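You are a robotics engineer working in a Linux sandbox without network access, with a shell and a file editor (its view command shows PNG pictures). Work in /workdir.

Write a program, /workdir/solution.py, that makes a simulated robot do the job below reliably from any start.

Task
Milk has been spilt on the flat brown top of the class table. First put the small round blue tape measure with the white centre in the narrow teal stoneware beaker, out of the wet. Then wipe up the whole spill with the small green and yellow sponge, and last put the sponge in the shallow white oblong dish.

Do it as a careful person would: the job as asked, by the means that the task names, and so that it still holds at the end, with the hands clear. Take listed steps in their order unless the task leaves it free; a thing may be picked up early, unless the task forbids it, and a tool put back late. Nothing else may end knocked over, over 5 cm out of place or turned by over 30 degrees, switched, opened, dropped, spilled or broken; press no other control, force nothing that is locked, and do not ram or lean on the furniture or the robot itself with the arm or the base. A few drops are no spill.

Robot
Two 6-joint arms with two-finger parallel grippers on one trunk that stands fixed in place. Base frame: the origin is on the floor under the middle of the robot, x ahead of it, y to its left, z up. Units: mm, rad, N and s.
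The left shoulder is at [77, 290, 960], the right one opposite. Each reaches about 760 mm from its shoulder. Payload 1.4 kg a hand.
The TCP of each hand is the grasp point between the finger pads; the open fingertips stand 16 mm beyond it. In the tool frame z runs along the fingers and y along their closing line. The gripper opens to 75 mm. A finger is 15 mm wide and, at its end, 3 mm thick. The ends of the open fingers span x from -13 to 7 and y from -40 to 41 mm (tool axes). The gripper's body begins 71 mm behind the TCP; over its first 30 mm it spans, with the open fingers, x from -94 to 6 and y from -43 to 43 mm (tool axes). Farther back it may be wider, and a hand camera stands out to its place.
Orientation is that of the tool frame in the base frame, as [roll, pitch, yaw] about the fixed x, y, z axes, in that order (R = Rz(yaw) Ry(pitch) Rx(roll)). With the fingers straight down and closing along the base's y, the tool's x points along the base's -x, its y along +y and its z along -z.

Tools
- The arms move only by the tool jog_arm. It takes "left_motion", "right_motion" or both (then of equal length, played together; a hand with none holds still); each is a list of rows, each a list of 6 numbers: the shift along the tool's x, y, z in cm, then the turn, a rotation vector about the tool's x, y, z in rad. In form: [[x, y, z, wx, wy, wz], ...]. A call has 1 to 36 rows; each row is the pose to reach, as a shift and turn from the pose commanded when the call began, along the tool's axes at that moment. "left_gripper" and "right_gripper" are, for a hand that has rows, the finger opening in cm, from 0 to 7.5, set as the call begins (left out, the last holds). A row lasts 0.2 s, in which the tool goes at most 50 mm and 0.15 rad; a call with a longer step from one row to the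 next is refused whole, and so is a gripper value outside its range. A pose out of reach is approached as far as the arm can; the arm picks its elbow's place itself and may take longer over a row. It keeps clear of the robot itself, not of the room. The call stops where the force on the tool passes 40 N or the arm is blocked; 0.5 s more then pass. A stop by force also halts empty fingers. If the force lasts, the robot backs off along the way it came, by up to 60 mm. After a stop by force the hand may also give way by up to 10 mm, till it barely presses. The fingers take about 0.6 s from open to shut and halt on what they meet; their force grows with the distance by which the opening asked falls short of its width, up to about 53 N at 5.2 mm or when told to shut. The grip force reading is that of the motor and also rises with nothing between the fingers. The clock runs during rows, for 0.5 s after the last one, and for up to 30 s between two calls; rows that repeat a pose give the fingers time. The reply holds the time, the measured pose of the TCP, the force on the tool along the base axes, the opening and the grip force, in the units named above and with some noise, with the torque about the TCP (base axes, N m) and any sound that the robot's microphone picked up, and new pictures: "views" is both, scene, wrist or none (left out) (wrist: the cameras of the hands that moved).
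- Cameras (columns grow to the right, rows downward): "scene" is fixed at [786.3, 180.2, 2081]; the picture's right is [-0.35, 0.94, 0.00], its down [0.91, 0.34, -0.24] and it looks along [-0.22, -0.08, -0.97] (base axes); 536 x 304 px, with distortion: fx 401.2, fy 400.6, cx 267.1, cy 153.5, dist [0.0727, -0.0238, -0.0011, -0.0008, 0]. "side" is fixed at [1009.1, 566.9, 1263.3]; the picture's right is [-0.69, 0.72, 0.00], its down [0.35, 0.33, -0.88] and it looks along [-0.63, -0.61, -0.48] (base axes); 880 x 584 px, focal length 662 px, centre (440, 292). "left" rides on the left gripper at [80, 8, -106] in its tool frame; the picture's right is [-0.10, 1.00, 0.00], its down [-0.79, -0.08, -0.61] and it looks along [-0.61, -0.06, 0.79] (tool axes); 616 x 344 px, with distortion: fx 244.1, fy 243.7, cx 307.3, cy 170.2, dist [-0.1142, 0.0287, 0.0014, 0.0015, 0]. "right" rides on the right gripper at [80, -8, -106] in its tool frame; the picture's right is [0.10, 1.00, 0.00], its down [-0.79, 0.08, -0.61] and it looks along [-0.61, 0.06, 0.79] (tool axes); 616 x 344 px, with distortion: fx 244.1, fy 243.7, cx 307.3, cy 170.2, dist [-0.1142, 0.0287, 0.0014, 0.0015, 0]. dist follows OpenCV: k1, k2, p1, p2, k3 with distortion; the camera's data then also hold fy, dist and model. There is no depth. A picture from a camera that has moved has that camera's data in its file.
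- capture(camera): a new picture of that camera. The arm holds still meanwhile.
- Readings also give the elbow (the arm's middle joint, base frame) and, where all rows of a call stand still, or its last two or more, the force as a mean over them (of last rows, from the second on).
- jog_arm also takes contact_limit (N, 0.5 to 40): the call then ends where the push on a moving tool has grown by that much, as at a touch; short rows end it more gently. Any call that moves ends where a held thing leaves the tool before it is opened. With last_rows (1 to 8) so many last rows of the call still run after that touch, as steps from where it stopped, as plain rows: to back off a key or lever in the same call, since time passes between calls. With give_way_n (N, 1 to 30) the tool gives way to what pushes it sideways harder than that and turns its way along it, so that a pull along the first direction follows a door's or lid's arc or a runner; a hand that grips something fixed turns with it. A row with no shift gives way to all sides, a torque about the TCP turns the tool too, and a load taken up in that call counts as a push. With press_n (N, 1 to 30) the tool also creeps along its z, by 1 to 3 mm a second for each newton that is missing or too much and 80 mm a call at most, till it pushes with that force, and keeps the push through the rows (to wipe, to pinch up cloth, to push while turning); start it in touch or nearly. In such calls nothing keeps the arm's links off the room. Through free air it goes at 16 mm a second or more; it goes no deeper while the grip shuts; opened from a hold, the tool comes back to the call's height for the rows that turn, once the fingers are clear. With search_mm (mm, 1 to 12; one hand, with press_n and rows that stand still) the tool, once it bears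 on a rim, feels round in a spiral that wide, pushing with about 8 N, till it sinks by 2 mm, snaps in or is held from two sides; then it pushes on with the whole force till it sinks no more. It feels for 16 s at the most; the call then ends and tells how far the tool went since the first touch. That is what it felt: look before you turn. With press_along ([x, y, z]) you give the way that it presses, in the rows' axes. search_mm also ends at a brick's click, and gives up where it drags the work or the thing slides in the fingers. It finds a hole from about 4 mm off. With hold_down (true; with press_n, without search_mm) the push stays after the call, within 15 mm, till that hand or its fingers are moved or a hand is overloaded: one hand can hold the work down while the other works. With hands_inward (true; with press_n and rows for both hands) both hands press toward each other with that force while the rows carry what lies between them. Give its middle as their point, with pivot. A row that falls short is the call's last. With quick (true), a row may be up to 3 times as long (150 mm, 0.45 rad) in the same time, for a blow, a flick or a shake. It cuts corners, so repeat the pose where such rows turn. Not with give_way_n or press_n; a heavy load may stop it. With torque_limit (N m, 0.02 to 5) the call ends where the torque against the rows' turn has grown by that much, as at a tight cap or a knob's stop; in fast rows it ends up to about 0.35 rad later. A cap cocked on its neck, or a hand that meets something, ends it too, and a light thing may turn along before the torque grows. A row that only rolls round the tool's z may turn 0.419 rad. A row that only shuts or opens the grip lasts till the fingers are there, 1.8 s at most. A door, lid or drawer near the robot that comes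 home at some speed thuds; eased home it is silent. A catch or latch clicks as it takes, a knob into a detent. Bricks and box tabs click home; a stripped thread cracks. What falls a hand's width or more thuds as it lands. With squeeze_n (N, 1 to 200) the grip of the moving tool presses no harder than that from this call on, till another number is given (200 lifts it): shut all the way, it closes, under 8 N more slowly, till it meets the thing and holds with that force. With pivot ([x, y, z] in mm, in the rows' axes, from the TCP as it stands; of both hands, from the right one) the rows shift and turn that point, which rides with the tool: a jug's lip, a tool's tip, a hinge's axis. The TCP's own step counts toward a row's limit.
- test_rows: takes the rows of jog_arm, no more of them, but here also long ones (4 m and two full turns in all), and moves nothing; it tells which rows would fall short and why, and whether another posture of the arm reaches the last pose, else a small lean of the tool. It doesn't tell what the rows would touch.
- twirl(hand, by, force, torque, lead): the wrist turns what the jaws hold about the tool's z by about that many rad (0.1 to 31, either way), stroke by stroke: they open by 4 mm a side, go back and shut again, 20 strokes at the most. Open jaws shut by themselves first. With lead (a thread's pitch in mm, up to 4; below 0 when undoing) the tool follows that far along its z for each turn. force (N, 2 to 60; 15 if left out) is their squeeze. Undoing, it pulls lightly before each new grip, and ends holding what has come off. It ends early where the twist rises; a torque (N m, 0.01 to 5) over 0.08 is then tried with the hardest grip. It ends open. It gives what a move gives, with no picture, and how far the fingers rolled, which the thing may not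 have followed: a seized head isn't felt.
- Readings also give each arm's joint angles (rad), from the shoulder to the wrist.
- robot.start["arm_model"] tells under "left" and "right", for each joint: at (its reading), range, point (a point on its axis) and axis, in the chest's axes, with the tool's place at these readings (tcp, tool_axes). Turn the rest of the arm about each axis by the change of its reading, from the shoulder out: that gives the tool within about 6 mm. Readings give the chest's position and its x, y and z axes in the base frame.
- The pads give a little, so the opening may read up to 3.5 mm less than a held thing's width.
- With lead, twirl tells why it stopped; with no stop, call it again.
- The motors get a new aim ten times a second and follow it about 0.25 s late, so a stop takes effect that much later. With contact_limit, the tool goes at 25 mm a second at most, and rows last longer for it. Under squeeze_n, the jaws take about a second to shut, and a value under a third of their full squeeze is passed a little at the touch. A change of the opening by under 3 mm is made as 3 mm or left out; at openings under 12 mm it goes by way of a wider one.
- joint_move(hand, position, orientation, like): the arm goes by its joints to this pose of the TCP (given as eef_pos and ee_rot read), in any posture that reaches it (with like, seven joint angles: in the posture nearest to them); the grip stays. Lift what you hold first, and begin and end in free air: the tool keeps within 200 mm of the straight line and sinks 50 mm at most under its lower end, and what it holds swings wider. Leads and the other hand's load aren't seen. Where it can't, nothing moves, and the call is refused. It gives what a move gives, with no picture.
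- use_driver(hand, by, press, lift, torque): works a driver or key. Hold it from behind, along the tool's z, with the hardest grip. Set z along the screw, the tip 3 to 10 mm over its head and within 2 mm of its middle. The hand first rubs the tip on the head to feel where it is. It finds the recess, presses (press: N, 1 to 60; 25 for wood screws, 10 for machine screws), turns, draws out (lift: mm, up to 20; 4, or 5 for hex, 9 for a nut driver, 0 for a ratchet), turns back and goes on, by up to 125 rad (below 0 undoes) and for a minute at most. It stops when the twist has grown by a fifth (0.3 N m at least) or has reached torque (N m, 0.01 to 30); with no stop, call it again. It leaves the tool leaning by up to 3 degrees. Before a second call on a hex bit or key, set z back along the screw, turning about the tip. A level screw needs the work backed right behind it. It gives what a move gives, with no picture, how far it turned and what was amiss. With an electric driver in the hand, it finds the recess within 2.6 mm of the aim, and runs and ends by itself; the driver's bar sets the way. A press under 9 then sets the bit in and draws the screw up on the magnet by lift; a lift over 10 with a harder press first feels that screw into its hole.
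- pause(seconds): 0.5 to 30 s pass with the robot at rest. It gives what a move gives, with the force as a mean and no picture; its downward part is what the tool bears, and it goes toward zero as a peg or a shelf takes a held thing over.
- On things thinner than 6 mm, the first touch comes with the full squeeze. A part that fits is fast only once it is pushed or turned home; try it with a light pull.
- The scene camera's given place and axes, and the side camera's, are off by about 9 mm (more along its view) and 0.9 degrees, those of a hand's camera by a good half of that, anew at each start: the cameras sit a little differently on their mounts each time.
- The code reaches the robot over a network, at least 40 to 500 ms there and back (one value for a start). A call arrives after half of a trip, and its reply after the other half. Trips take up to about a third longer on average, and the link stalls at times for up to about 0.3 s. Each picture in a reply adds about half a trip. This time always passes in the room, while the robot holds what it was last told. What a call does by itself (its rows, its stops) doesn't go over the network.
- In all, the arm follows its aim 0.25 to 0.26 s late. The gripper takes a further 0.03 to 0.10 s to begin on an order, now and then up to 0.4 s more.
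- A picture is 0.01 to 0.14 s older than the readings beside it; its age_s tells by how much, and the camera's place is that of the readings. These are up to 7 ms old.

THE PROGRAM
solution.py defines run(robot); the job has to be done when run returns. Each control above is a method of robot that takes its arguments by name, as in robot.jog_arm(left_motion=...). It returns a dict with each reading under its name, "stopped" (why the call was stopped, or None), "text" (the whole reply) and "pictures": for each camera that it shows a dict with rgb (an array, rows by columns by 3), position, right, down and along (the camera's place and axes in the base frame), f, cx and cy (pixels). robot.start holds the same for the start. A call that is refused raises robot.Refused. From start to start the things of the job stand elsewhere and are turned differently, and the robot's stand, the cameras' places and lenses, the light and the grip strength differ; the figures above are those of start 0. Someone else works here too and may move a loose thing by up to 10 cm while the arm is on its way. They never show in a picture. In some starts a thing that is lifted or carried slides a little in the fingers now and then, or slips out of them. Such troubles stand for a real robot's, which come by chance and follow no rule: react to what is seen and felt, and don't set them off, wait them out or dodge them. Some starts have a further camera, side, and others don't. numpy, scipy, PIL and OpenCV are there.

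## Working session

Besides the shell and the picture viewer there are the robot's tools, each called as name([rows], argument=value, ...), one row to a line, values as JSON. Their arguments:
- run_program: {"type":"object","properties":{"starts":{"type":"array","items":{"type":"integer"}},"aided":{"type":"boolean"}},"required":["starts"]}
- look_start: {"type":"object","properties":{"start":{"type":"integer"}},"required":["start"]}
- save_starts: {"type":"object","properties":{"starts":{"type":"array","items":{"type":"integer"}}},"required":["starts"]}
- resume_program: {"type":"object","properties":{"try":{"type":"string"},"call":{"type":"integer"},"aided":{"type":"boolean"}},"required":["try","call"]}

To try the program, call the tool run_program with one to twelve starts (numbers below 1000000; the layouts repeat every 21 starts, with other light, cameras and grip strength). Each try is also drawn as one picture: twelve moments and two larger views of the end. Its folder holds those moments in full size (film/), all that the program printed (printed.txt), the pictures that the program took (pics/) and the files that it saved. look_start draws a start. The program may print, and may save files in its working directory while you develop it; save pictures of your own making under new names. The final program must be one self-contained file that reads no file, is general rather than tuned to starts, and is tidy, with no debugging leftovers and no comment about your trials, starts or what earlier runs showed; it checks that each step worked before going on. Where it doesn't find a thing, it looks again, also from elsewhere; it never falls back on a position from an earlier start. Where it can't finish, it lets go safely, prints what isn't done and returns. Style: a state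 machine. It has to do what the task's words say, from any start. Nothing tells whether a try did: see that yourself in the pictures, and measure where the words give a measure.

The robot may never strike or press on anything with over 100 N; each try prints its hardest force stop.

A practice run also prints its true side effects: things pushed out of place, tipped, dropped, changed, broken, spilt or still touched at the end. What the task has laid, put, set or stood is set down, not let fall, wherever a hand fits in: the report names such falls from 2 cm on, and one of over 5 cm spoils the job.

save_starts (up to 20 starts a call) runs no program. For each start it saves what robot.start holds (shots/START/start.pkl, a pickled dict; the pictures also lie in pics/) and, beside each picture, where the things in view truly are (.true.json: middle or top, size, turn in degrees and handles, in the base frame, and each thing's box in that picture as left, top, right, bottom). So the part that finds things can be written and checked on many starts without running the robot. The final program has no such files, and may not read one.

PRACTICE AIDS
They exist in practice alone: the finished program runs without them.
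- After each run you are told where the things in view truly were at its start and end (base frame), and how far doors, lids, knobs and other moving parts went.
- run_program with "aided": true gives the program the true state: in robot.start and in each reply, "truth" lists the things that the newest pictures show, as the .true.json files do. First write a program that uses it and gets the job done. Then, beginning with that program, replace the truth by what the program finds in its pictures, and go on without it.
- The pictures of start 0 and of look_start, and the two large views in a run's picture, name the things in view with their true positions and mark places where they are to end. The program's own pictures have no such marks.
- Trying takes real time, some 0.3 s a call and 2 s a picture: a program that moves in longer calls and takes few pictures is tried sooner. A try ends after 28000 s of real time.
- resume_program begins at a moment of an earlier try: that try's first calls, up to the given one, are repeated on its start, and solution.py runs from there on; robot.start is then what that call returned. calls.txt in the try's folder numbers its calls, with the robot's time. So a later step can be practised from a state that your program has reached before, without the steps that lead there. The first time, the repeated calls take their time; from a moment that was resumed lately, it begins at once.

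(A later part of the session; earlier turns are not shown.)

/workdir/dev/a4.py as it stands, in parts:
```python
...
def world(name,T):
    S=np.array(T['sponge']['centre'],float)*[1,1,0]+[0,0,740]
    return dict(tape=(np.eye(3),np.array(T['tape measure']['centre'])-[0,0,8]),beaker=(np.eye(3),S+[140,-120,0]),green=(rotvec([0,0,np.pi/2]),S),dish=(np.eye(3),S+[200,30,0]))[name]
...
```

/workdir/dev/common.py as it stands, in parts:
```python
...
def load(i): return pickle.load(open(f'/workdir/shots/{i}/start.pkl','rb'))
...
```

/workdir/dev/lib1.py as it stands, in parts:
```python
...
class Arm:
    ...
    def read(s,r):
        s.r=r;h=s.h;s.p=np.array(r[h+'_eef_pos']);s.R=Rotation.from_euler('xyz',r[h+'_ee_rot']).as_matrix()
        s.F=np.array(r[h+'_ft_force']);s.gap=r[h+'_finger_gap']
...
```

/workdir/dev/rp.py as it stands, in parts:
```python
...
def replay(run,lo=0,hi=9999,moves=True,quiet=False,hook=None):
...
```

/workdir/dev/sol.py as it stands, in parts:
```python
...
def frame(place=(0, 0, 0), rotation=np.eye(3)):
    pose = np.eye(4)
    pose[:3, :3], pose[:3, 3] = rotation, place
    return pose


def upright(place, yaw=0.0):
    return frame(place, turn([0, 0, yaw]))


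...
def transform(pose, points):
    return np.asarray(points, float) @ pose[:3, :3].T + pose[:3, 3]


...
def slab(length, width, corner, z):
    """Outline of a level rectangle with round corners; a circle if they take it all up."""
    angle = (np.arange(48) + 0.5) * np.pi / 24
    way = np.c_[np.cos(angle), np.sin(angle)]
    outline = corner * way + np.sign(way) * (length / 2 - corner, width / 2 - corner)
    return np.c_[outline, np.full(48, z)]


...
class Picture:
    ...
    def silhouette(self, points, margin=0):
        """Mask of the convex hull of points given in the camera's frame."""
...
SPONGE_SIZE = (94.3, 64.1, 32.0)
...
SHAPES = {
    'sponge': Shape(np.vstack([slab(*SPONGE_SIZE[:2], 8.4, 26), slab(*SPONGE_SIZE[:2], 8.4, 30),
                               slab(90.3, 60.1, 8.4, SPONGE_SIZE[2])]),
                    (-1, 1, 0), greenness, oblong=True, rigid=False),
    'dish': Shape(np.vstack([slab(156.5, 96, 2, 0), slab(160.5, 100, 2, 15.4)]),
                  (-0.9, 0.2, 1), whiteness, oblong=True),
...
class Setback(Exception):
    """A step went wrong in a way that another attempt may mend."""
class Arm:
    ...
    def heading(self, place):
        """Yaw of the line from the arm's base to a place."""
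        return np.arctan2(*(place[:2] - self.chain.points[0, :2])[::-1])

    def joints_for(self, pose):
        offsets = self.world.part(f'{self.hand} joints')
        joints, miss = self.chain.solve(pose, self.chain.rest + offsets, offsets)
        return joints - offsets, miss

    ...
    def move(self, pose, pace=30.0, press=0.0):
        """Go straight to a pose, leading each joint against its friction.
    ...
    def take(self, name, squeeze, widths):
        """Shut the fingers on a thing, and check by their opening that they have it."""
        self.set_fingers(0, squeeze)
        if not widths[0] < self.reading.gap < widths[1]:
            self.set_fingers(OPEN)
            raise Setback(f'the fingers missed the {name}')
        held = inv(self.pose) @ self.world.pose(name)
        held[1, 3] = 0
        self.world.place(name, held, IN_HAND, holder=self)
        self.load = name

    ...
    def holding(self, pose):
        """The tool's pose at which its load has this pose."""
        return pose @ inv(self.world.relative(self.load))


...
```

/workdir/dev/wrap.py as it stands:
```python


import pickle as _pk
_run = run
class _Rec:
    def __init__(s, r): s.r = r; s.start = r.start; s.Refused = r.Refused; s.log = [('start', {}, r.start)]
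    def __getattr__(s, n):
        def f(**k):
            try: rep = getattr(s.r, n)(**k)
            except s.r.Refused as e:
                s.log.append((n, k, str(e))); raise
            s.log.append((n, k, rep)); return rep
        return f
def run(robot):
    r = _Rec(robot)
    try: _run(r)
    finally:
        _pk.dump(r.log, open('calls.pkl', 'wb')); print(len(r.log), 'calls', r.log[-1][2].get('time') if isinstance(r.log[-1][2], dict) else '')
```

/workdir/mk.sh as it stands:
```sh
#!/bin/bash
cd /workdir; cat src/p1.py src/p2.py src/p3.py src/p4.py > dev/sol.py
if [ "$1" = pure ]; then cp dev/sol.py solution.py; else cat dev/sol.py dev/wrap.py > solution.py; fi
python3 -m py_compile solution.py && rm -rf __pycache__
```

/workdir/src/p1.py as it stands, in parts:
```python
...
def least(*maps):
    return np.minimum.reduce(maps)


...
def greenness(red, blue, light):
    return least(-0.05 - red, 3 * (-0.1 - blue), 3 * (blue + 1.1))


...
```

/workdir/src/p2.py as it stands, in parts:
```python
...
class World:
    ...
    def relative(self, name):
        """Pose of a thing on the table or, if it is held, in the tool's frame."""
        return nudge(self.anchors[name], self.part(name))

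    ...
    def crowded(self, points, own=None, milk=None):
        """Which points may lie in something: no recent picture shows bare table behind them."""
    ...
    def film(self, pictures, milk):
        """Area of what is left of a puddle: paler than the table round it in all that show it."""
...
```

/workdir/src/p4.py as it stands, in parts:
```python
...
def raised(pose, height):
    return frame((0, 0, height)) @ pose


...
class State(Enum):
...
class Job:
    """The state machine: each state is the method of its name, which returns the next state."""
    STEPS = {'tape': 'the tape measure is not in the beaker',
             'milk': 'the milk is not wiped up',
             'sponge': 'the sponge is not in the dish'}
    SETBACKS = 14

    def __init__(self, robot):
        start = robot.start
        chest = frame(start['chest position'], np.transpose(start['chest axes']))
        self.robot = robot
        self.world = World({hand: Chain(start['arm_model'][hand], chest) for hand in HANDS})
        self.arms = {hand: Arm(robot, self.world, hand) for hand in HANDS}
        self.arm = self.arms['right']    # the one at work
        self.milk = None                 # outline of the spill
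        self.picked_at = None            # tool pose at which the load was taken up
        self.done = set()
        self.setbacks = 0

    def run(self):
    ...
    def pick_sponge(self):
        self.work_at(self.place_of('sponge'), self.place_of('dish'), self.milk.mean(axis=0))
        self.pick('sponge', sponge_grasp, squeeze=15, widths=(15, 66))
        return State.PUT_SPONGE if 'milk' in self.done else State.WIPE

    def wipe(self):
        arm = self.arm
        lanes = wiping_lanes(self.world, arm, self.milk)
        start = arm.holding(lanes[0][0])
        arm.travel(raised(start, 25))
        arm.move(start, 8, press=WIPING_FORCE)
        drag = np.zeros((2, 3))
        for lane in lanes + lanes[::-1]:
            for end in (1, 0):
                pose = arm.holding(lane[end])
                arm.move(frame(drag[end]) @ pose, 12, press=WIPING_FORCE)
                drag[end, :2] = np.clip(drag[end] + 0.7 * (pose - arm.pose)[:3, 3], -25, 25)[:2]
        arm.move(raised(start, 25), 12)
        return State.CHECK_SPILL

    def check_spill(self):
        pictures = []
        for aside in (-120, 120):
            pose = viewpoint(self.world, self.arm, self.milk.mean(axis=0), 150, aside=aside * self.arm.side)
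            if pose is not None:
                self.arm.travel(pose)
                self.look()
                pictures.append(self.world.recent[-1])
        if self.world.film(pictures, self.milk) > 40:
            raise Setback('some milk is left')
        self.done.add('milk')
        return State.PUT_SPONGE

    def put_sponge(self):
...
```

View /workdir/runs/011_start2/film.png

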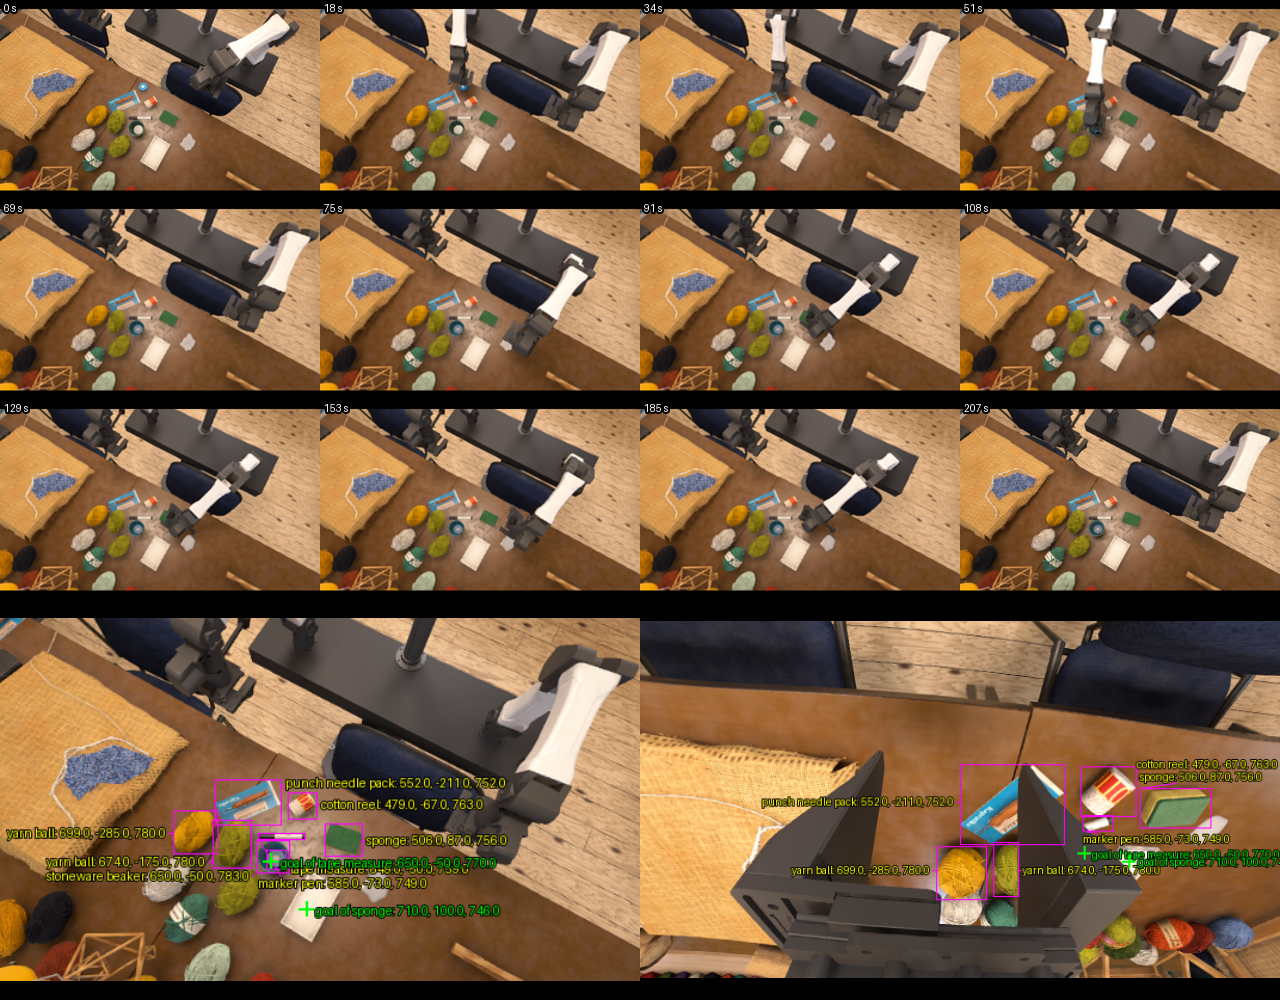

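```bash
cd /workdir && python3 - <<'E'
import pickle
L=pickle.load(open('runs/011_start2/calls.pkl','rb'))
for i in range(102,113):
    n,k,r=L[i]
    t=[x for x in r.get('truth',[]) if x['name']=='sponge']
    print(i,r['time'],r['left_eef_pos'],r['left_finger_gap'],r['left_grasp_force'],r['left_ft_force'],t and {k:v for k,v in t[0].items() if k not in('box','name')})
print(L[110][2]['text'][:900])
E
cat dev/e5.py dev/lib1.py | cut -c1-220
```

```text
102 176.2 [505.3, 92.8, 800.2] 75.0 0.0 [-2.2, 0.8, 1.4] {'centre': [507.0, 71.0, 756.0], 'corners': [[535.0, 118.0, 757.0], [475.0, 114.0, 769.0], [480.0, 25.0, 743.0], [540.0, 28.0, 769.0]], 'top_z': 772.0}
103 178.2 [506.1, 74.4, 771.5] 75.0 0.0 [-5.3, 1.8, 1.4] {'centre': [507.0, 71.0, 756.0], 'corners': [[535.0, 118.0, 757.0], [475.0, 114.0, 769.0], [480.0, 25.0, 743.0], [540.0, 28.0, 769.0]], 'top_z': 772.0}
104 179.2 [506.1, 74.4, 771.5] 75.0 0.1 [-4.8, 1.5, 1.5] {'centre': [507.0, 71.0, 756.0], 'corners': [[535.0, 118.0, 757.0], [475.0, 114.0, 769.0], [480.0, 25.0, 743.0], [540.0, 28.0, 769.0]], 'top_z': 772.0}
105 185.0 [509.9, 72.3, 773.3] 31.7 9.2 [4.5, -1.1, 2.7] {'centre': [510.0, 71.0, 757.0], 'corners': [[539.0, 115.0, 745.0], [475.0, 109.0, 746.0], [480.0, 28.0, 745.0], [544.0, 31.0, 744.0]], 'top_z': 774.0}
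106 187.3 [505.9, 73.2, 869.9] 29.2 8.7 [0.1, 0.3, -1.9] {'centre': [506.0, 70.0, 849.0], 'corners': [[536.0, 113.0, 838.0], [471.0, 109.0, 838.0], [476.0, 28.0, 837.0], [541.0, 32.0, 837.0]], 'top_z': 869.0}
107 192.8 [506.4, 74.6, 878.3] 29.2 8.7 [-0.3, 0.5, -2.4] {'centre': [507.0, 71.0, 857.0], 'corners': [[537.0, 114.0, 847.0], [472.0, 110.0, 847.0], [476.0, 29.0, 846.0], [541.0, 32.0, 846.0]], 'top_z': 877.0}
108 195.0 [505.6, 74.0, 793.2] 29.2 8.9 [-1.3, 1.0, 1.7] {'centre': [506.0, 72.0, 773.0], 'corners': [[537.0, 114.0, 763.0], [472.0, 110.0, 763.0], [476.0, 29.0, 761.0], [541.0, 33.0, 762.0]], 'top_z': 793.0}
109 197.2 [505.0, 75.9, 775.8] 29.2 9.2 [-3.2, 1.7, 3.6] {'centre': [505.0, 72.0, 758.0], 'corners': [[535.0, 115.0, 747.0], [470.0, 111.0, 747.0], [474.0, 30.0, 747.0], [539.0, 33.0, 746.0]], 'top_z': 776.0}
110 199.4 [505.3, 75.6, 777.3] 75.0 0.1 [0.2, -0.4, 1.1] {'centre': [505.0, 72.0, 756.0], 'corners': [[533.0, 119.0, 743.0], [473.0, 116.0, 743.0], [478.0, 26.0, 743.0], [537.0, 29.0, 743.0]], 'top_z': 772.0}
111 201.9 [502.3, 75.7, 870.6] 75.0 0.1 [0.2, -0.3, -1.7] {'centre': [506.0, 87.0, 756.0], 'corners': [[527.0, 137.0, 769.0], [468.0, 125.0, 757.0], [485.0, 37.0, 769.0], [544.0, 49.0, 757.0]], 'top_z': 772.0}
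112 206.5 [334.6, 329.5, 979.0] 75.0 0.0 [2.4, -0.9, 1.1] {'centre': [506.0, 87.0, 756.0], 'corners': [[527.0, 137.0, 769.0], [468.0, 125.0, 757.0], [485.0, 37.0, 769.0], [544.0, 49.0, 757.0]], 'top_z': 772.0}
time: 199.4
left_eef_pos: [505.3, 75.6, 777.3]
left_ee_rot: [3.131, 0.555, 1.615]
left_ft_force: [0.2, -0.4, 1.1]
left_mean force: [0.08, -0.15, 0.28]
left_moment: [-0.03, -0.02, 0.01]
left_finger_gap: 75.0
left_grasp_force: 0.1
left_joint angles: [0.377, 0.908, 0.0, 1.351, 0.625, 1.075, -1.08]
left_elbow: [271.9, 216.2, 1123.0]
right_eef_pos: [332.6, -327.3, 979.5]
right_ee_rot: [3.13, 0.042, 3.1]
right_ft_force: [1.0, 0.5, -0.2]
right_mean force: [0.41, 0.24, -0.07]
right_moment: [0.01, -0.03, -0.03]
right_finger_gap: 75.0
right_grasp_force: 0.1
right_joint angles: [-0.099, 0.136, 0.0, 1.676, 1.29, 1.557, -0.058]
right_elbow: [116.0, -306.0, 1222.0]
left joints allow a turn about the tool's z of: [0.873, -3.316]
chest position: [-0.1, 0.2, 960.0]
chest axes: [[1.0, 0.0, 0.0], [0.0, 1.0, 0.0], [0.0, 0.0, 1.0]]
def run(robot):
    try: main(robot)
    finally: save()
def main(robot):
    st=robot.start; LOG.append(dict(tag='start',r=st))
    T=np.array(thing(st,'tape measure')['centre']);B=np.array(thing(st,'stoneware beaker')['centre']);S=np.array(thing(st,'sponge')['centre'])
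    a=Arm(robot,'right');A=lambda y,p:aim(rad(y),rad(p))
    V=dict(views='wrist',step=30)
    a.go([T[0]-10,T[1],940],A(22,10),tag='t_hi',**V)
    a.go([T[0],T[1],860],tag='t_mid',**V)
    a.go([T[0],T[1],805],tag='t_low',**V)
    a.go([T[0],T[1],900],step=30)
    a.go([470,B[1]-60,920],A(23,10),tag='b_far',**V)
    a.go([560,B[1]-40,910],A(23,30),tag='b_pre',**V)
    a.go([B[0]-10,B[1]-4,895],A(23,43),tag='b_over',**V)
    a.go([B[0]-10,B[1]-4,875],A(23,43),tag='b_low',**V)
    a.go([330,-330,980],A(0,0),step=35)
    b=Arm(robot,'left')
    b.go([450,S[1]+60,940],A(-30,5),tag='s_far',**V)
    b.go([S[0],S[1]+70,880],A(-90,20),tag='s_hi',**V)
    b.go([S[0],S[1]+45,850],A(-90,38),tag='s_mid',**V)
    b.go([S[0],S[1]+15,820],tag='s_low',**V)
    b.go([490,S[1]+150,860],A(0,30),tag='w',**V)
    b.go([590,S[1]+30,850],A(0,38),tag='d_pre',**V)
    b.go([660,S[1]+30,820],A(0,46),tag='d_over',**V)
    b.go([330,330,980],A(0,0),step=35,views='scene',tag='park')
LOG=[]
def save():
    pickle.dump(LOG,open('log.pkl','wb'))
def thing(r,n):
    for t in r.get('truth',[]) if isinstance(r.get('truth'),list) else r.get('truth',{}).get('things',[]):
        if t['name']==n: return t
class Arm:
    def __init__(s,robot,h):
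        s.robot=robot;s.h=h;s.r=robot.start
        s.kin=Kin(robot.start['arm_model'][h],np.array([0,0,960.])) if 'arm_model' in robot.start else None
        s.read(robot.start);s.cp=s.p.copy();s.cR=s.R.copy()
    def read(s,r):
        s.r=r;h=s.h;s.p=np.array(r[h+'_eef_pos']);s.R=Rotation.from_euler('xyz',r[h+'_ee_rot']).as_matrix()
        s.F=np.array(r[h+'_ft_force']);s.gap=r[h+'_finger_gap']
    def path(s,poses,tag='',grip=None,views='none',**kw):
        rows=[list(map(float,np.r_[s.cR.T@(p-s.cp)/10,log_rot(s.cR.T@R)])) for p,R in poses]
        a={s.h+'_motion':rows}
        if grip is not None: a[s.h+'_gripper']=grip/10
        r=s.robot.jog_arm(views=views,**a,**kw); s.read(r)
        s.cp,s.cR=np.array(poses[-1][0],float),poses[-1][1]
        print(f"{r['time']:.1f} {tag} p",s.p,'p-c',s.p-s.cp,'dR',np.degrees(log_rot(s.R@s.cR.T)),'F',s.F,'gap',s.gap,r[s.h+'_grasp_force'],r['stopped'] or '')
        LOG.append(dict(tag=tag,h=s.h,cp=s.cp,cR=s.cR,r=r))
        if r['stopped']: s.cp=s.p.copy()
        return r
    def go(s,p,R=None,step=25,hold=1,**kw):
        p=np.array(p,float);R=s.cR if R is None else R
        w=log_rot(s.cR.T@R);n=int(max(1,np.ceil(np.linalg.norm(p-s.cp)/step),np.ceil(np.linalg.norm(w)/.1)))
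        return s.path([(s.cp+(p-s.cp)*k/n,s.cR@rotvec(w*k/n)) for k in range(1,n+1)]+[(p,R)]*hold,**kw)
    def rel(s,d,**kw): return s.go(s.cp+np.array(d,float),**kw)
rad=np.radians
```

```bash
cd /workdir && cat > dev/t8.py <<'E'
from rp import *
np.set_printoptions(precision=2)
def hook(job,R,p):
    sg=p.sightings.get('sponge')
    if sg and p.camera=='left' and R.i in(45,50,52,62,94,104):
        body=p.silhouette(transform(sg.pose,SHAPES['sponge'].corners),-1)>p.hidden
        print(R.i,[np.percentile(m[body],(5,25,50,75,95)) for m in(p.red,p.blue,p.light)])
replay('011_start2',quiet=True,hook=hook)
E
cd dev && python3 t8.py | grep -v :
```

```text
45 [array([-0.37, -0.23, -0.19, -0.17, -0.12]), array([-0.52, -0.41, -0.39, -0.37, -0.35]), array([-0.41,  0.26,  0.3 ,  0.32,  0.35])]
50 [array([-0.45, -0.21, -0.1 , -0.07, -0.04]), array([-0.52, -0.37, -0.32, -0.29, -0.26]), array([-0.73, -0.22,  0.06,  0.32,  0.38])]
52 [array([-0.45, -0.36, -0.07, -0.02, -0.  ]), array([-0.63, -0.49, -0.29, -0.26, -0.22]), array([-0.84, -0.55, -0.32, -0.06,  0.51])]
62 [array([-0.45, -0.37, -0.05, -0.01,  0.  ]), array([-0.66, -0.51, -0.3 , -0.26, -0.22]), array([-0.91, -0.63, -0.39, -0.06,  0.49])]
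94 [array([-0.45, -0.28, -0.06, -0.04, -0.01]), array([-0.54, -0.45, -0.3 , -0.26, -0.24]), array([-0.83, -0.42,  0.17,  0.36,  0.4 ])]
104 [array([-0.44, -0.26, -0.18, -0.11, -0.07]), array([-0.47, -0.37, -0.34, -0.31, -0.27]), array([-0.56, -0.47, -0.31, -0.2 ,  0.32])]
```

```bash
cd /workdir && python3 - <<'E'
import re
def sub(f,a,b):
    s=open(f).read();assert s.count(a)==1,(f,a,s.count(a));open(f,'w').write(s.replace(a,b))
sub('src/p1.py',"least(-0.05 - red, 3 * (-0.1 - blue)","least(0.04 - red, 3 * (-0.1 - blue)")
sub('src/p4.py',"""        return State.PUT_SPONGE if 'milk' in self.done else State.WIPE

    def wipe(self):""","""        return State.PUT_SPONGE if self.wiping_is_over() else State.CHECK_SPILL

    def wiping_is_over(self):
        return 'milk' in self.done or self.wipes == self.WIPES

    def wipe(self):""")
sub('src/p4.py',"""        arm.move(raised(start, 25), 12)
""","""        arm.move(raised(start, 25), 12)
        self.wipes += 1
""")
sub('src/p4.py',"""        if self.world.film(pictures, self.milk) > 40:
            raise Setback('some milk is left')
        self.done.add('milk')
        return State.PUT_SPONGE
""","""        if self.world.film(pictures, self.milk) < 40 and self.wipes:
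            self.done.add('milk')
        return State.PUT_SPONGE if self.wiping_is_over() else State.WIPE
""")
sub('src/p4.py',"""        return State.PUT_SPONGE if 'milk' in self.done else State.WIPE

    def give_up""","""        return State.PUT_SPONGE if self.wiping_is_over() else State.CHECK_SPILL

    def give_up""")
sub('src/p4.py',"    SETBACKS = 14\n","    SETBACKS = 14\n    WIPES = 3\n")
sub('src/p4.py',"        self.setbacks = 0\n","        self.setbacks = self.wipes = 0\n")
E
./mk.sh
```

```text
(no output)
```

run_program(starts=[2,6], aided=true)

```text
start 2: the program ran to its end; ended at 235 s after 111 calls; force stops 0; side effects: sponge was laid on the spill, not wiped over it; picture: runs/012_start2/film.png
truly, at the start (base frame, mm): tape measure middle [416.0, -160.0, 748.0], turned -4.0 degrees; stoneware beaker middle [650.0, -50.0, 783.0], turned 0.0 degrees; sponge middle [510.0, 70.0, 756.0]; wool soap dish top [710.0, 100.0, 746.0], turned 0.0 degrees; cotton reel middle [479.0, -67.0, 763.0], turned -25.0 degrees; punch needle pack middle [552.0, -211.0, 752.0], turned -35.0 degrees
truly, at the end (base frame, mm): tape measure middle [650.0, -50.0, 761.0], turned -3.0 degrees; stoneware beaker middle [650.0, -50.0, 783.0], turned -1.0 degrees; sponge middle [511.0, 61.0, 756.0]; wool soap dish top [710.0, 100.0, 746.0], turned 0.0 degrees; punch needle pack middle [552.0, -211.0, 752.0], turned -35.0 degrees; cotton reel middle [479.0, -67.0, 763.0], turned -25.0 degrees; yarn ball middle [699.0, -285.0, 780.0], turned -15.0 degrees; yarn ball middle [674.0, -175.0, 780.0], turned 10.0 degrees; marker pen middle [585.0, -73.0, 749.0], turned -60.0 degrees
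truly, parts that move: straw mobile turns from -90 (shut) to 90 (open) degrees: 0 at the start, 0 to 0 on the way, 0 at the end
WIPE: there is no room to wipe
WIPE: there is no room to wipe
WIPE: there is no room to wipe
WIPE: there is no room to wipe
WIPE: there is no room to wipe
WIPE: there is no room to wipe
WIPE: there is no room to wipe
WIPE: there is no room to wipe
WIPE: there is no room to wipe
WIPE: there is no room to wipe
WIPE: there is no room to wipe
WIPE: there is no room to wipe
WIPE: there is no room to wipe
WIPE: there is no room to wipe
Not done: the milk is not wiped up.
Not done: the sponge is not in the dish.
112 calls 235.3

start 6: the program ran to its end; ended at 231 s after 108 calls; force stops 0; side effects: sponge was dropped, not set down; sponge was laid on the spill, not wiped over it; sponge was let fall 12 cm into its place; picture: runs/012_start6/film.png
truly, at the start (base frame, mm): tape measure middle [396.0, -182.0, 748.0], turned -53.0 degrees; stoneware beaker middle [650.0, -50.0, 783.0], turned 0.0 degrees; sponge middle [510.0, 70.0, 756.0]; wool soap dish top [710.0, 100.0, 746.0], turned 0.0 degrees; cotton reel middle [479.0, -67.0, 763.0], turned -25.0 degrees
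truly, at the end (base frame, mm): tape measure middle [650.0, -50.0, 758.0], turned -56.0 degrees; stoneware beaker middle [649.0, -50.0, 783.0], turned 0.0 degrees; sponge middle [416.0, 225.0, 756.0]; wool soap dish top [710.0, 100.0, 746.0], turned 0.0 degrees; punch needle pack middle [552.0, -211.0, 752.0], turned -35.0 degrees; cotton reel middle [479.0, -67.0, 763.0], turned -25.0 degrees; yarn ball middle [699.0, -285.0, 780.0], turned -15.0 degrees; yarn ball middle [674.0, -175.0, 780.0], turned 10.0 degrees; marker pen middle [585.0, -73.0, 749.0], turned -60.0 degrees
truly, parts that move: straw mobile turns from -90 (shut) to 90 (open) degrees: 0 at the start, 0 to 0 on the way, 0 at the end
WIPE: there is no room to wipe
WIPE: there is no room to wipe
WIPE: there is no room to wipe
WIPE: there is no room to wipe
WIPE: there is no room to wipe
WIPE: there is no room to wipe
WIPE: there is no room to wipe
WIPE: there is no room to wipe
WIPE: there is no room to wipe
WIPE: there is no room to wipe
WIPE: there is no room to wipe
WIPE: there is no room to wipe
WIPE: there is no room to wipe
WIPE: there is no room to wipe
Not done: the milk is not wiped up.
Not done: the sponge is not in the dish.
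109 calls 231.3
```

```bash
cd /workdir/dev && cat > t9.py <<'E'
from rp import *
import sys
run=sys.argv[1]
class Stop(BaseException): pass
def wl(world,arm,milk):
    middle = np.r_[(milk.min(axis=0) + milk.max(axis=0)) / 2, world.table]
    print('milk',middle,np.ptp(milk,axis=0),'held',world.relative('sponge')[:3,3])
    patch = upright(middle, arm.heading(middle))
    footprint = np.vstack([slab(SPONGE_SIZE[0] + grow, SPONGE_SIZE[1] + grow, 12 + grow / 2, 5) for grow in (0, 16)])
    for x in (-35,0,35):
        print(x,[int(world.crowded(transform(patch@frame((x,y,0)),footprint),milk=milk).sum()) for y in range(-60,61,10)])
        print('  ',[(np.round(arm.joints_for(arm.holding(patch@frame((x,y,0))))[0],2).tolist(),round(arm.joints_for(arm.holding(patch@frame((x,y,0))))[1],1)) for y in(0,)])
    print(arm.chain.limits.round(2).tolist())
    raise End
sol.wiping_lanes=wl
replay(run,quiet=True)
E
python3 t9.py 012_start2; python3 rp.py 012_start6 40 200 | grep -v -e "no room" -e RECOVER -e "== WIPE" | cut -c1-170 | awk 'NR<32 || /GIVE/{f=1} NR==32{f=0} f' ; python3 - <<'E'
import pickle
L=pickle.load(open('/workdir/runs/012_start6/calls.pkl','rb'))
for i in list(range(48,62))+list(range(98,109)):
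    n,k,r=L[i]
    t=[x for x in r.get('truth',[]) if x['name']=='sponge']
    print(i,r['time'],r['left_eef_pos'],r['left_finger_gap'],r['left_grasp_force'],r['stopped'],t and t[0]['centre'])
E
```

```text
milk [562.1 229.6 735.2] [98.6 74.4] held [17.9  0.  22.1]
-35 [7, 5, 4, 5, 6, 10, 6, 2, 0, 0, 0, 0, 0]
   [([0.23, 1.55, 0.12, 1.51, 1.91, 2.03], np.float64(266.7))]
0 [0, 0, 0, 0, 0, 0, 0, 0, 0, 0, 0, 0, 0]
   [([0.24, 1.57, 0.06, 1.51, 1.95, 2.03], np.float64(267.3))]
35 [23, 18, 7, 0, 0, 0, 0, 0, 0, 0, 0, 0, 0]
   [([0.23, 1.37, 0.46, 1.35, 1.95, 2.03], np.float64(269.2))]
[[-2.58, -1.54, 0.03, -1.54, 0.03, -2.06], [3.02, 2.06, 3.05, 1.54, 3.11, 2.06]]
 40    look l  |SP 1.0/0.94/1.0 [ 1.   6.2 -1. ] |di 0.2/1.00/1.0  |BE 0.6/0.67/0.9 [ 1.2  8.3 -1.8]
 41  77.6 l [511.  80. 764.] y-89 p36 err [-1.3  1.3  0.5] [-0.  0. -0.] gap 75.1 
 42  78.9 l [511.  80. 764.] y-89 p36 err [ 3.7 -1.7  0.4] [-0. -1.  0.] gap 75.1 
 43  80.3 l [511.  80. 764.] y-89 p36 err [ 1.3  0.1 -0.9] [ 0. -0.  0.] gap 75.1 
 44    look l  |SP 0.8/0.98/1.0 [ 2.   6.5 -1.2] |di 0.2/1.00/1.0  |be 0.4/0.61/0.9 
 46  89.2 l [512.  80. 868.] y-89 p36 err [-1.5 -0.5 -4.5] [ 0.  1. -0.] gap 31.3 
 46 == CHECK_SPILL
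 47  93.4 l [503. 126. 894.] y-7 p25 err [-0.8  0.4 -3.4] [-0.  0. -0.] gap 31.3 
 48    look l  |BE 0.6/0.98/1.0 [ 1.1  8.4 -2.2]
 49  97.5 l [531. 364. 894.] y-7 p25 err [-1.7 -1.1 -1. ] [0. 0. 0.] gap 31.3 
 50    look l  |DI 0.8/0.87/1.0 [-1.9  8.8 -3.9] |BE 1.0/0.83/1.0 [ 0.2  9.5 -2.2]
 50    film 6056.0
 50 == CHECK_SPILL
 51 102.1 l [503. 126. 894.] y-7 p25 err [-0.8  0.6 -0.5] [-0.  0. -0.] gap 31.3 
 52    look l  |BE 0.6/0.95/1.0 [-0.2  9.5 -2.3]
 53 106.3 l [531. 364. 894.] y-7 p25 err [-0.6 -0.9 -1.2] [0. 0. 0.] gap 31.3 
 54    look l  |DI 0.8/0.87/0.9 [-2.8  9.7 -4.1] |BE 1.0/0.86/1.0 [-0.5 10.1 -2.4]
 54    film 5944.0
 54 == CHECK_SPILL
 55 110.9 l [503. 126. 894.] y-7 p25 err [-0.8  1.1 -1. ] [-0.  0.  0.] gap 31.3 
 56    look l  |BE 0.6/0.95/1.0 [-0.8 10.  -2.4]
 57 115.2 l [531. 364. 894.] y-7 p25 err [-0.3 -0.7 -1. ] [-0.  0. -0.] gap 31.3 
 58    look l  |DI 0.8/0.86/1.0 [-3.6 10.4 -4.2] |BE 1.0/0.83/1.0 [-1.  10.5 -2.5]
 58    film 5912.0
 58 == CHECK_SPILL
 59 119.9 l [503. 126. 894.] y-7 p25 err [-0.1 -0.  -0.1] [ 0.  0. -0.] gap 31.3 
 60    look l  |BE 0.6/1.00/1.0 [-1.2 10.4 -2.5]
 61 124.0 l [531. 364. 894.] y-7 p25 err [-0.7 -0.6 -0.6] [0. 0. 0.] gap 31.3 
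 62    look l  |DI 0.8/0.87/1.0 [-4.2 10.9 -4.3] |BE 1.0/0.83/1.0 [-1.4 10.8 -2.5]
 62    film 5892.0
 62 == CHECK_SPILL
102 == GIVE_UP
103 217.8 l [512.  80. 868.] y-89 p36 err [-0.5  0.2 -0.4] [-0.  0.  0.] gap 31.3 
104 219.9 l [512.  80. 783.] y-89 p36 err [-0.5  0.   1.6] [ 0. -0.  0.] gap 31.3 
105 222.1 l [512.  80. 763.] y-89 p36 err [-2.   1.5  3.8] [0. 0. 0.] gap 31.6 press 1.0
106 == FINISH
107 226.7 l [510.  82. 868.] y-89 p36 err [-1.6 -0.4 -4.4] [0. 1. 0.] gap 74.8 
108 231.3 l [330. 330. 978.] y-0 p0 err [-0.3 -1.7 -0.4] [-0.  0. -0.] gap 74.8 
Not done: the milk is not wiped up.
Not done: the sponge is not in the dish.
48 94.3 [499.8, 120.1, 895.5] 31.3 8.9 None [503.0, 122.0, 880.0]
49 97.5 [532.1, 356.0, 898.1] 31.3 9.2 None [535.0, 354.0, 883.0]
50 98.5 [532.1, 356.0, 898.1] 31.3 9.6 None [535.0, 354.0, 883.0]
51 102.1 [501.0, 119.5, 897.9] 31.3 9.1 None [504.0, 122.0, 882.0]
52 103.1 [501.3, 119.3, 898.0] 31.3 9.1 None [504.0, 122.0, 882.0]
53 106.3 [535.1, 355.6, 897.8] 31.3 9.0 None [538.0, 354.0, 883.0]
54 107.2 [535.2, 355.7, 897.9] 31.3 9.2 None [538.0, 354.0, 883.0]
55 110.9 [501.7, 118.4, 897.8] 31.3 9.7 None [505.0, 120.0, 882.0]
56 111.9 [501.8, 118.3, 897.9] 31.3 8.8 None [505.0, 120.0, 882.0]
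57 115.2 [536.5, 355.0, 898.2] 31.3 9.6 None [540.0, 353.0, 883.0]
58 116.2 [536.6, 355.0, 898.4] 31.3 9.4 None [540.0, 353.0, 883.0]
59 119.9 [503.0, 116.1, 899.1] 31.3 8.9 None [507.0, 118.0, 883.0]
60 120.9 [503.0, 116.1, 899.0] 31.3 8.9 None [507.0, 118.0, 883.0]
61 124.0 [537.0, 354.7, 898.8] 31.3 9.1 None [540.0, 353.0, 884.0]
98 204.1 [538.8, 353.5, 898.8] 31.3 9.0 None [543.0, 352.0, 884.0]
99 207.8 [504.3, 112.7, 898.2] 31.3 9.3 None [509.0, 115.0, 882.0]
100 208.8 [504.3, 112.7, 898.3] 31.3 8.5 None [509.0, 115.0, 882.0]
101 211.9 [539.2, 353.4, 898.4] 31.3 9.4 None [544.0, 352.0, 883.0]
102 212.9 [539.2, 353.5, 898.4] 31.3 9.5 None [544.0, 352.0, 883.0]
103 217.8 [513.7, 66.6, 871.5] 31.3 9.6 None [513.0, 63.0, 857.0]
104 219.9 [514.6, 66.1, 787.7] 31.3 9.1 None [515.0, 63.0, 773.0]
105 222.1 [513.3, 67.6, 769.7] 31.6 9.9 None [512.0, 64.0, 758.0]
106 224.1 [513.0, 67.9, 770.9] 74.8 0.0 None [512.0, 64.0, 756.0]
107 226.7 [510.4, 68.0, 867.3] 74.8 0.0 None [515.0, 62.0, 833.0]
108 231.3 [337.1, 324.4, 980.9] 74.8 0.0 None [416.0, 225.0, 756.0]
```

```bash
cd /workdir && python3 - <<'E'
import pickle
L=pickle.load(open('/workdir/runs/012_start6/calls.pkl','rb'))
print(L[0][2]['pictures'].keys())
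for i in [44,45,46,105,106,107,108]:
    n,k,r=L[i]
    t=[x for x in r.get('truth',[]) if x['name']=='sponge']
    print(i,r['time'],r['left_eef_pos'],r['left_finger_gap'],t and (t[0]['centre'],t[0]['corners'],t[0]['top_z']))
E
cat > solution.py <<'E'
import numpy as np
def run(robot):
    def show(r):
        t=[x for x in r.get('truth',[]) if x['name']=='sponge']
        print(r['time'],r['left_eef_pos'],r['left_finger_gap'],t and (t[0]['centre'],t[0]['corners'],t[0]['top_z']))
    show(robot.jog_arm(left_motion=[[0]*6],views='both'))
    c,s=np.cos(np.radians(36)),np.sin(np.radians(36))
    for k in range(4):
        show(robot.jog_arm(left_motion=[[-s*j*.5,0,-c*j*.5,0,0,0] for j in (1,2)],views='wrist'))
    robot.capture(camera='side')
E
```

```text
dict_keys(['scene', 'right', 'left', 'side'])
44 81.2 [511.5, 72.6, 767.4] 75.1 ([510.0, 70.0, 756.0], [[540.0, 115.0, 769.0], [480.0, 115.0, 743.0], [480.0, 25.0, 743.0], [540.0, 25.0, 743.0]], 772.0)
45 86.8 [511.2, 72.1, 770.7] 32.7 ([510.0, 70.0, 758.0], [[542.0, 111.0, 746.0], [478.0, 111.0, 746.0], [478.0, 28.0, 746.0], [542.0, 28.0, 745.0]], 775.0)
46 89.2 [509.0, 71.9, 868.5] 31.3 ([508.0, 70.0, 853.0], [[541.0, 111.0, 842.0], [476.0, 111.0, 843.0], [475.0, 29.0, 842.0], [540.0, 29.0, 841.0]], 873.0)
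105 222.1 [513.3, 67.6, 769.7] 31.6 ([512.0, 64.0, 758.0], [[545.0, 105.0, 746.0], [481.0, 105.0, 746.0], [479.0, 23.0, 745.0], [543.0, 22.0, 745.0]], 775.0)
106 224.1 [513.0, 67.9, 770.9] 74.8 ([512.0, 64.0, 756.0], [[543.0, 108.0, 743.0], [483.0, 109.0, 743.0], [482.0, 19.0, 743.0], [541.0, 19.0, 743.0]], 772.0)
107 226.7 [510.4, 68.0, 867.3] 74.8 ([515.0, 62.0, 833.0], [[541.0, 111.0, 830.0], [482.0, 106.0, 825.0], [489.0, 13.0, 835.0], [549.0, 19.0, 840.0]], 857.0)
108 231.3 [337.1, 324.4, 980.9] 74.8 ([416.0, 225.0, 756.0], [[411.0, 278.0, 757.0], [365.0, 240.0, 769.0], [422.0, 171.0, 743.0], [468.0, 209.0, 769.0]], 772.0)
```

resume_program(try="012_start6", call=106, aided=true)

```text
start 6: the program ran to its end; ended at 231 s after 6 calls; force stops 0; side effects: sponge was laid on the spill, not wiped over it; picture: runs/013_start6/film.png
truly, at the start (base frame, mm): tape measure middle [396.0, -182.0, 748.0], turned -53.0 degrees; stoneware beaker middle [650.0, -50.0, 783.0], turned 0.0 degrees; sponge middle [510.0, 70.0, 756.0]; wool soap dish top [710.0, 100.0, 746.0], turned 0.0 degrees; cotton reel middle [479.0, -67.0, 763.0], turned -25.0 degrees
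truly, at the end (base frame, mm): tape measure middle [650.0, -50.0, 758.0], turned -56.0 degrees; stoneware beaker middle [649.0, -50.0, 783.0], turned 0.0 degrees; sponge middle [509.0, 64.0, 760.0]; wool soap dish top [710.0, 100.0, 746.0], turned 0.0 degrees; cotton reel middle [479.0, -67.0, 763.0], turned -25.0 degrees; marker pen middle [585.0, -73.0, 749.0], turned -60.0 degrees; wool soap dish middle [710.0, 100.0, 748.0], turned 0.0 degrees; punch needle pack middle [552.0, -211.0, 752.0], turned -35.0 degrees; stacking chair middle [463.0, 150.0, 414.0], turned 90.0 degrees; yarn ball middle [674.0, -175.0, 780.0], turned 10.0 degrees; yarn ball middle [775.0, -84.0, 780.0], turned -20.0 degrees; yarn ball middle [699.0, -285.0, 780.0], turned -15.0 degrees
truly, parts that move: straw mobile turns from -90 (shut) to 90 (open) degrees: 0 at the start, 0 to 0 on the way, 0 at the end
225.1 [513.2, 67.7, 770.8] 74.8 ([512.0, 64.0, 756.0], [[543.0, 108.0, 743.0], [483.0, 109.0, 743.0], [482.0, 19.0, 743.0], [541.0, 19.0, 743.0]], 772.0)
226.5 [512.0, 67.7, 768.9] 74.8 ([512.0, 64.0, 756.0], [[543.0, 108.0, 743.0], [483.0, 109.0, 743.0], [482.0, 19.0, 743.0], [541.0, 19.0, 743.0]], 772.0)
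227.8 [507.3, 70.1, 768.8] 74.8 ([511.0, 64.0, 756.0], [[541.0, 109.0, 743.0], [481.0, 109.0, 769.0], [481.0, 19.0, 743.0], [541.0, 19.0, 743.0]], 772.0)
229.1 [505.1, 70.7, 775.5] 74.8 ([509.0, 64.0, 757.0], [[538.0, 110.0, 745.0], [478.0, 109.0, 769.0], [479.0, 19.0, 769.0], [540.0, 20.0, 745.0]], 773.0)
230.4 [505.1, 70.5, 786.0] 74.8 ([509.0, 64.0, 760.0], [[539.0, 110.0, 768.0], [479.0, 111.0, 768.0], [478.0, 19.0, 751.0], [538.0, 18.0, 751.0]], 779.0)
```

```bash
cd /workdir && ls runs/013_start6/pics | grep png | tail -8; python3 - <<'E'
import cv2,glob,numpy as np
fs=sorted(glob.glob('/workdir/runs/013_start6/pics/*.png'))[-7:]
L=[cv2.imread(f) for f in fs if 'left' in f];S=cv2.imread([f for f in fs if 'side' in f][-1])
a=np.hstack([cv2.resize(im[20:260,170:470],None,fx=1.6,fy=1.6,interpolation=cv2.INTER_CUBIC) for im in (L[0],L[2],L[-1])])
print(S.shape)
b=cv2.resize(S[150:420,240:720],None,fx=3,fy=3,interpolation=cv2.INTER_CUBIC)
cv2.imwrite('dev/m.png',np.vstack([a,b]))
E
```

```text
137_left.png
137_scene.png
138_left.png
139_left.png
140_left.png
141_left.png
142_side.png
(584, 880, 3)
```

View /workdir/dev/m.png

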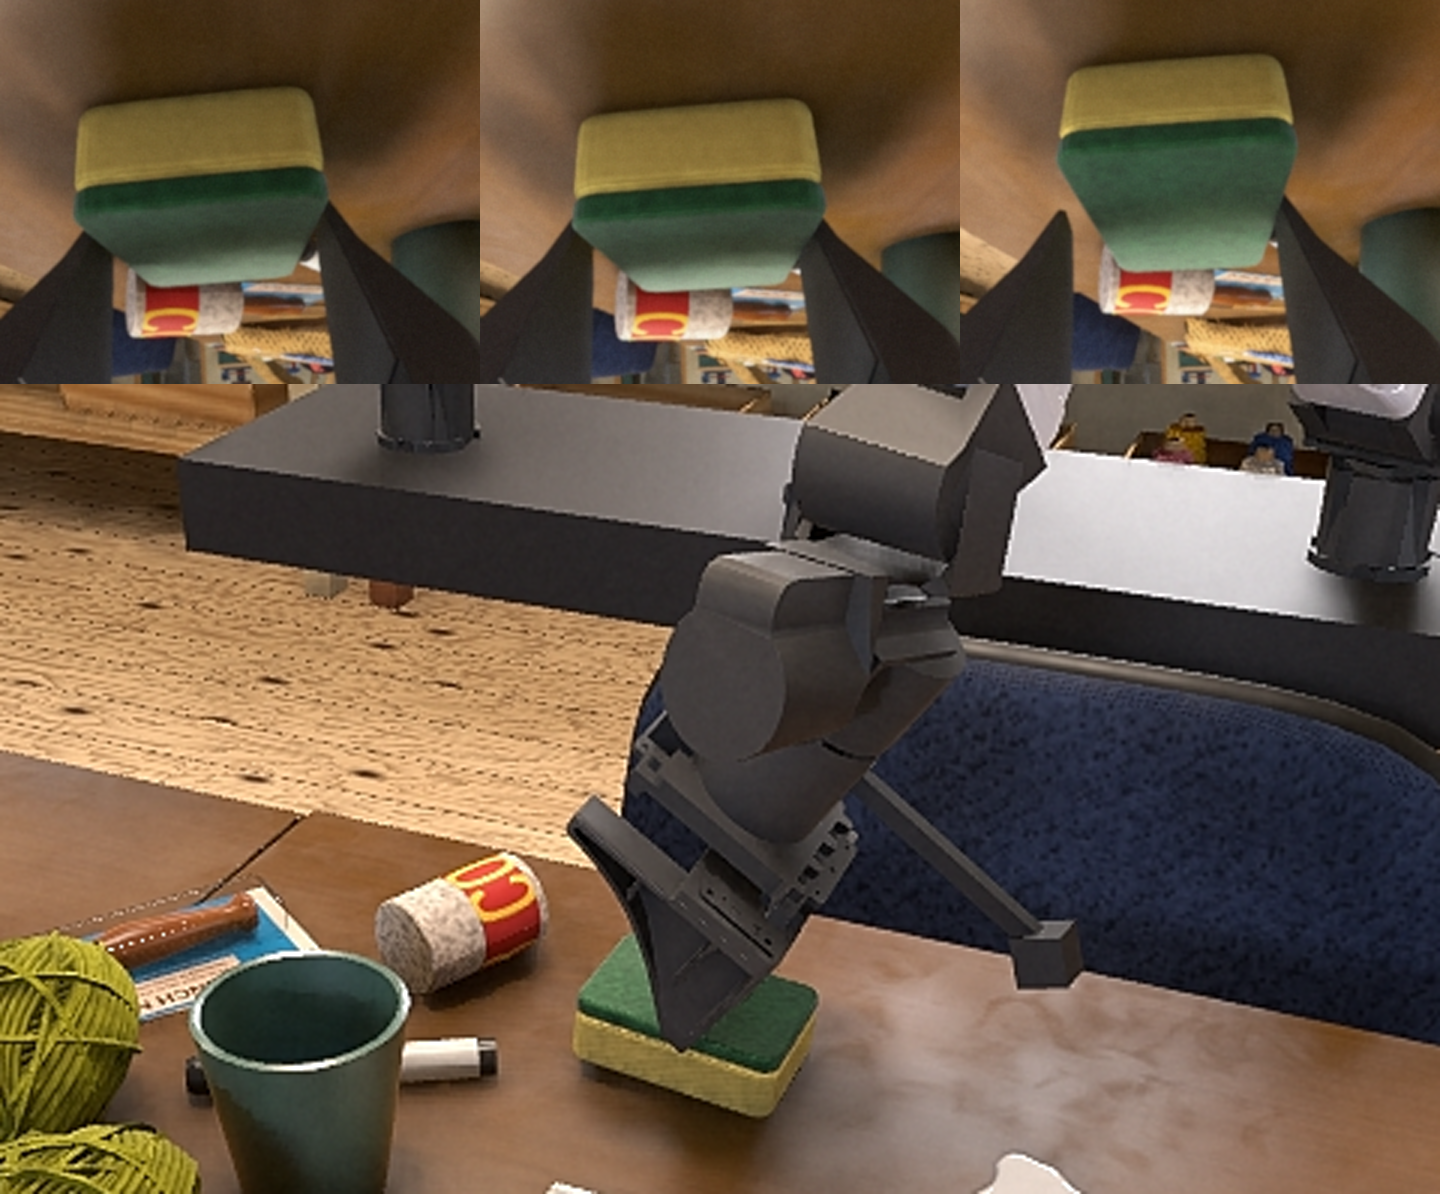

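```bash
cd /workdir && cat > dev/ed.py <<'E'
def sub(f,a,b):
    f='/workdir/src/'+f+'.py';s=open(f).read();assert s.count(a)==1,(f,a,s.count(a));open(f,'w').write(s.replace(a,b))
def between(f,a,b,new):
    """replace from the start of a up to (not including) b"""
    f='/workdir/src/'+f+'.py';s=open(f).read();assert s.count(a)==1,(f,a,s.count(a));i=s.index(a);j=s.index(b,i+1) if b else len(s);open(f,'w').write(s[:i]+new+s[j:])
E
cd dev && python3 - <<'E'
from ed import *
sub('p3',"""        held[1, 3] = 0
""","""        held = held @ upright((0, 0, 0), np.pi * (held[0, 0] > 0))    # its x away from the camera
        held[1, 3] = 0
""")
E
cd .. && ./mk.sh
```

```text
(no output)
```

run_program(starts=[2,6], aided=true)

```text
start 2: the program ran to its end; ended at 309 s after 142 calls; force stops 0; side effects: none; picture: runs/014_start2/film.png
truly, at the start (base frame, mm): tape measure middle [416.0, -160.0, 748.0], turned -4.0 degrees; stoneware beaker middle [650.0, -50.0, 783.0], turned 0.0 degrees; sponge middle [510.0, 70.0, 756.0]; wool soap dish top [710.0, 100.0, 746.0], turned 0.0 degrees; cotton reel middle [479.0, -67.0, 763.0], turned -25.0 degrees; punch needle pack middle [552.0, -211.0, 752.0], turned -35.0 degrees
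truly, at the end (base frame, mm): tape measure middle [650.0, -50.0, 760.0], turned -2.0 degrees; stoneware beaker middle [650.0, -50.0, 783.0], turned 0.0 degrees; sponge middle [695.0, 99.0, 762.0]; wool soap dish top [709.0, 100.0, 746.0], turned 0.0 degrees; punch needle pack middle [552.0, -211.0, 752.0], turned -35.0 degrees; cotton reel middle [479.0, -67.0, 763.0], turned -25.0 degrees; yarn ball middle [699.0, -285.0, 780.0], turned -15.0 degrees; yarn ball middle [674.0, -175.0, 780.0], turned 10.0 degrees; marker pen middle [585.0, -73.0, 749.0], turned -60.0 degrees
truly, parts that move: straw mobile turns from -90 (shut) to 90 (open) degrees: 0 at the start, 0 to 0 on the way, 0 at the end
PICK_TAPE: the tape is no longer where it was
Not done: the milk is not wiped up.
143 calls 308.4

start 6: the program ran to its end; ended at 278 s after 120 calls; force stops 0; side effects: none; picture: runs/014_start6/film.png
truly, at the start (base frame, mm): tape measure middle [396.0, -182.0, 748.0], turned -53.0 degrees; stoneware beaker middle [650.0, -50.0, 783.0], turned 0.0 degrees; sponge middle [510.0, 70.0, 756.0]; wool soap dish top [710.0, 100.0, 746.0], turned 0.0 degrees; cotton reel middle [479.0, -67.0, 763.0], turned -25.0 degrees
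truly, at the end (base frame, mm): tape measure middle [651.0, -49.0, 762.0], turned -57.0 degrees; stoneware beaker middle [651.0, -50.0, 783.0], turned 0.0 degrees; sponge middle [708.0, 98.0, 762.0]; wool soap dish top [710.0, 100.0, 746.0], turned 0.0 degrees; punch needle pack middle [552.0, -211.0, 752.0], turned -35.0 degrees; cotton reel middle [479.0, -67.0, 763.0], turned -25.0 degrees; yarn ball middle [699.0, -285.0, 780.0], turned -15.0 degrees; yarn ball middle [674.0, -175.0, 780.0], turned 10.0 degrees; marker pen middle [585.0, -73.0, 749.0], turned -60.0 degrees
truly, parts that move: straw mobile turns from -90 (shut) to 90 (open) degrees: 0 at the start, 0 to 0 on the way, 0 at the end
Not done: the milk is not wiped up.
121 calls 277.7
```

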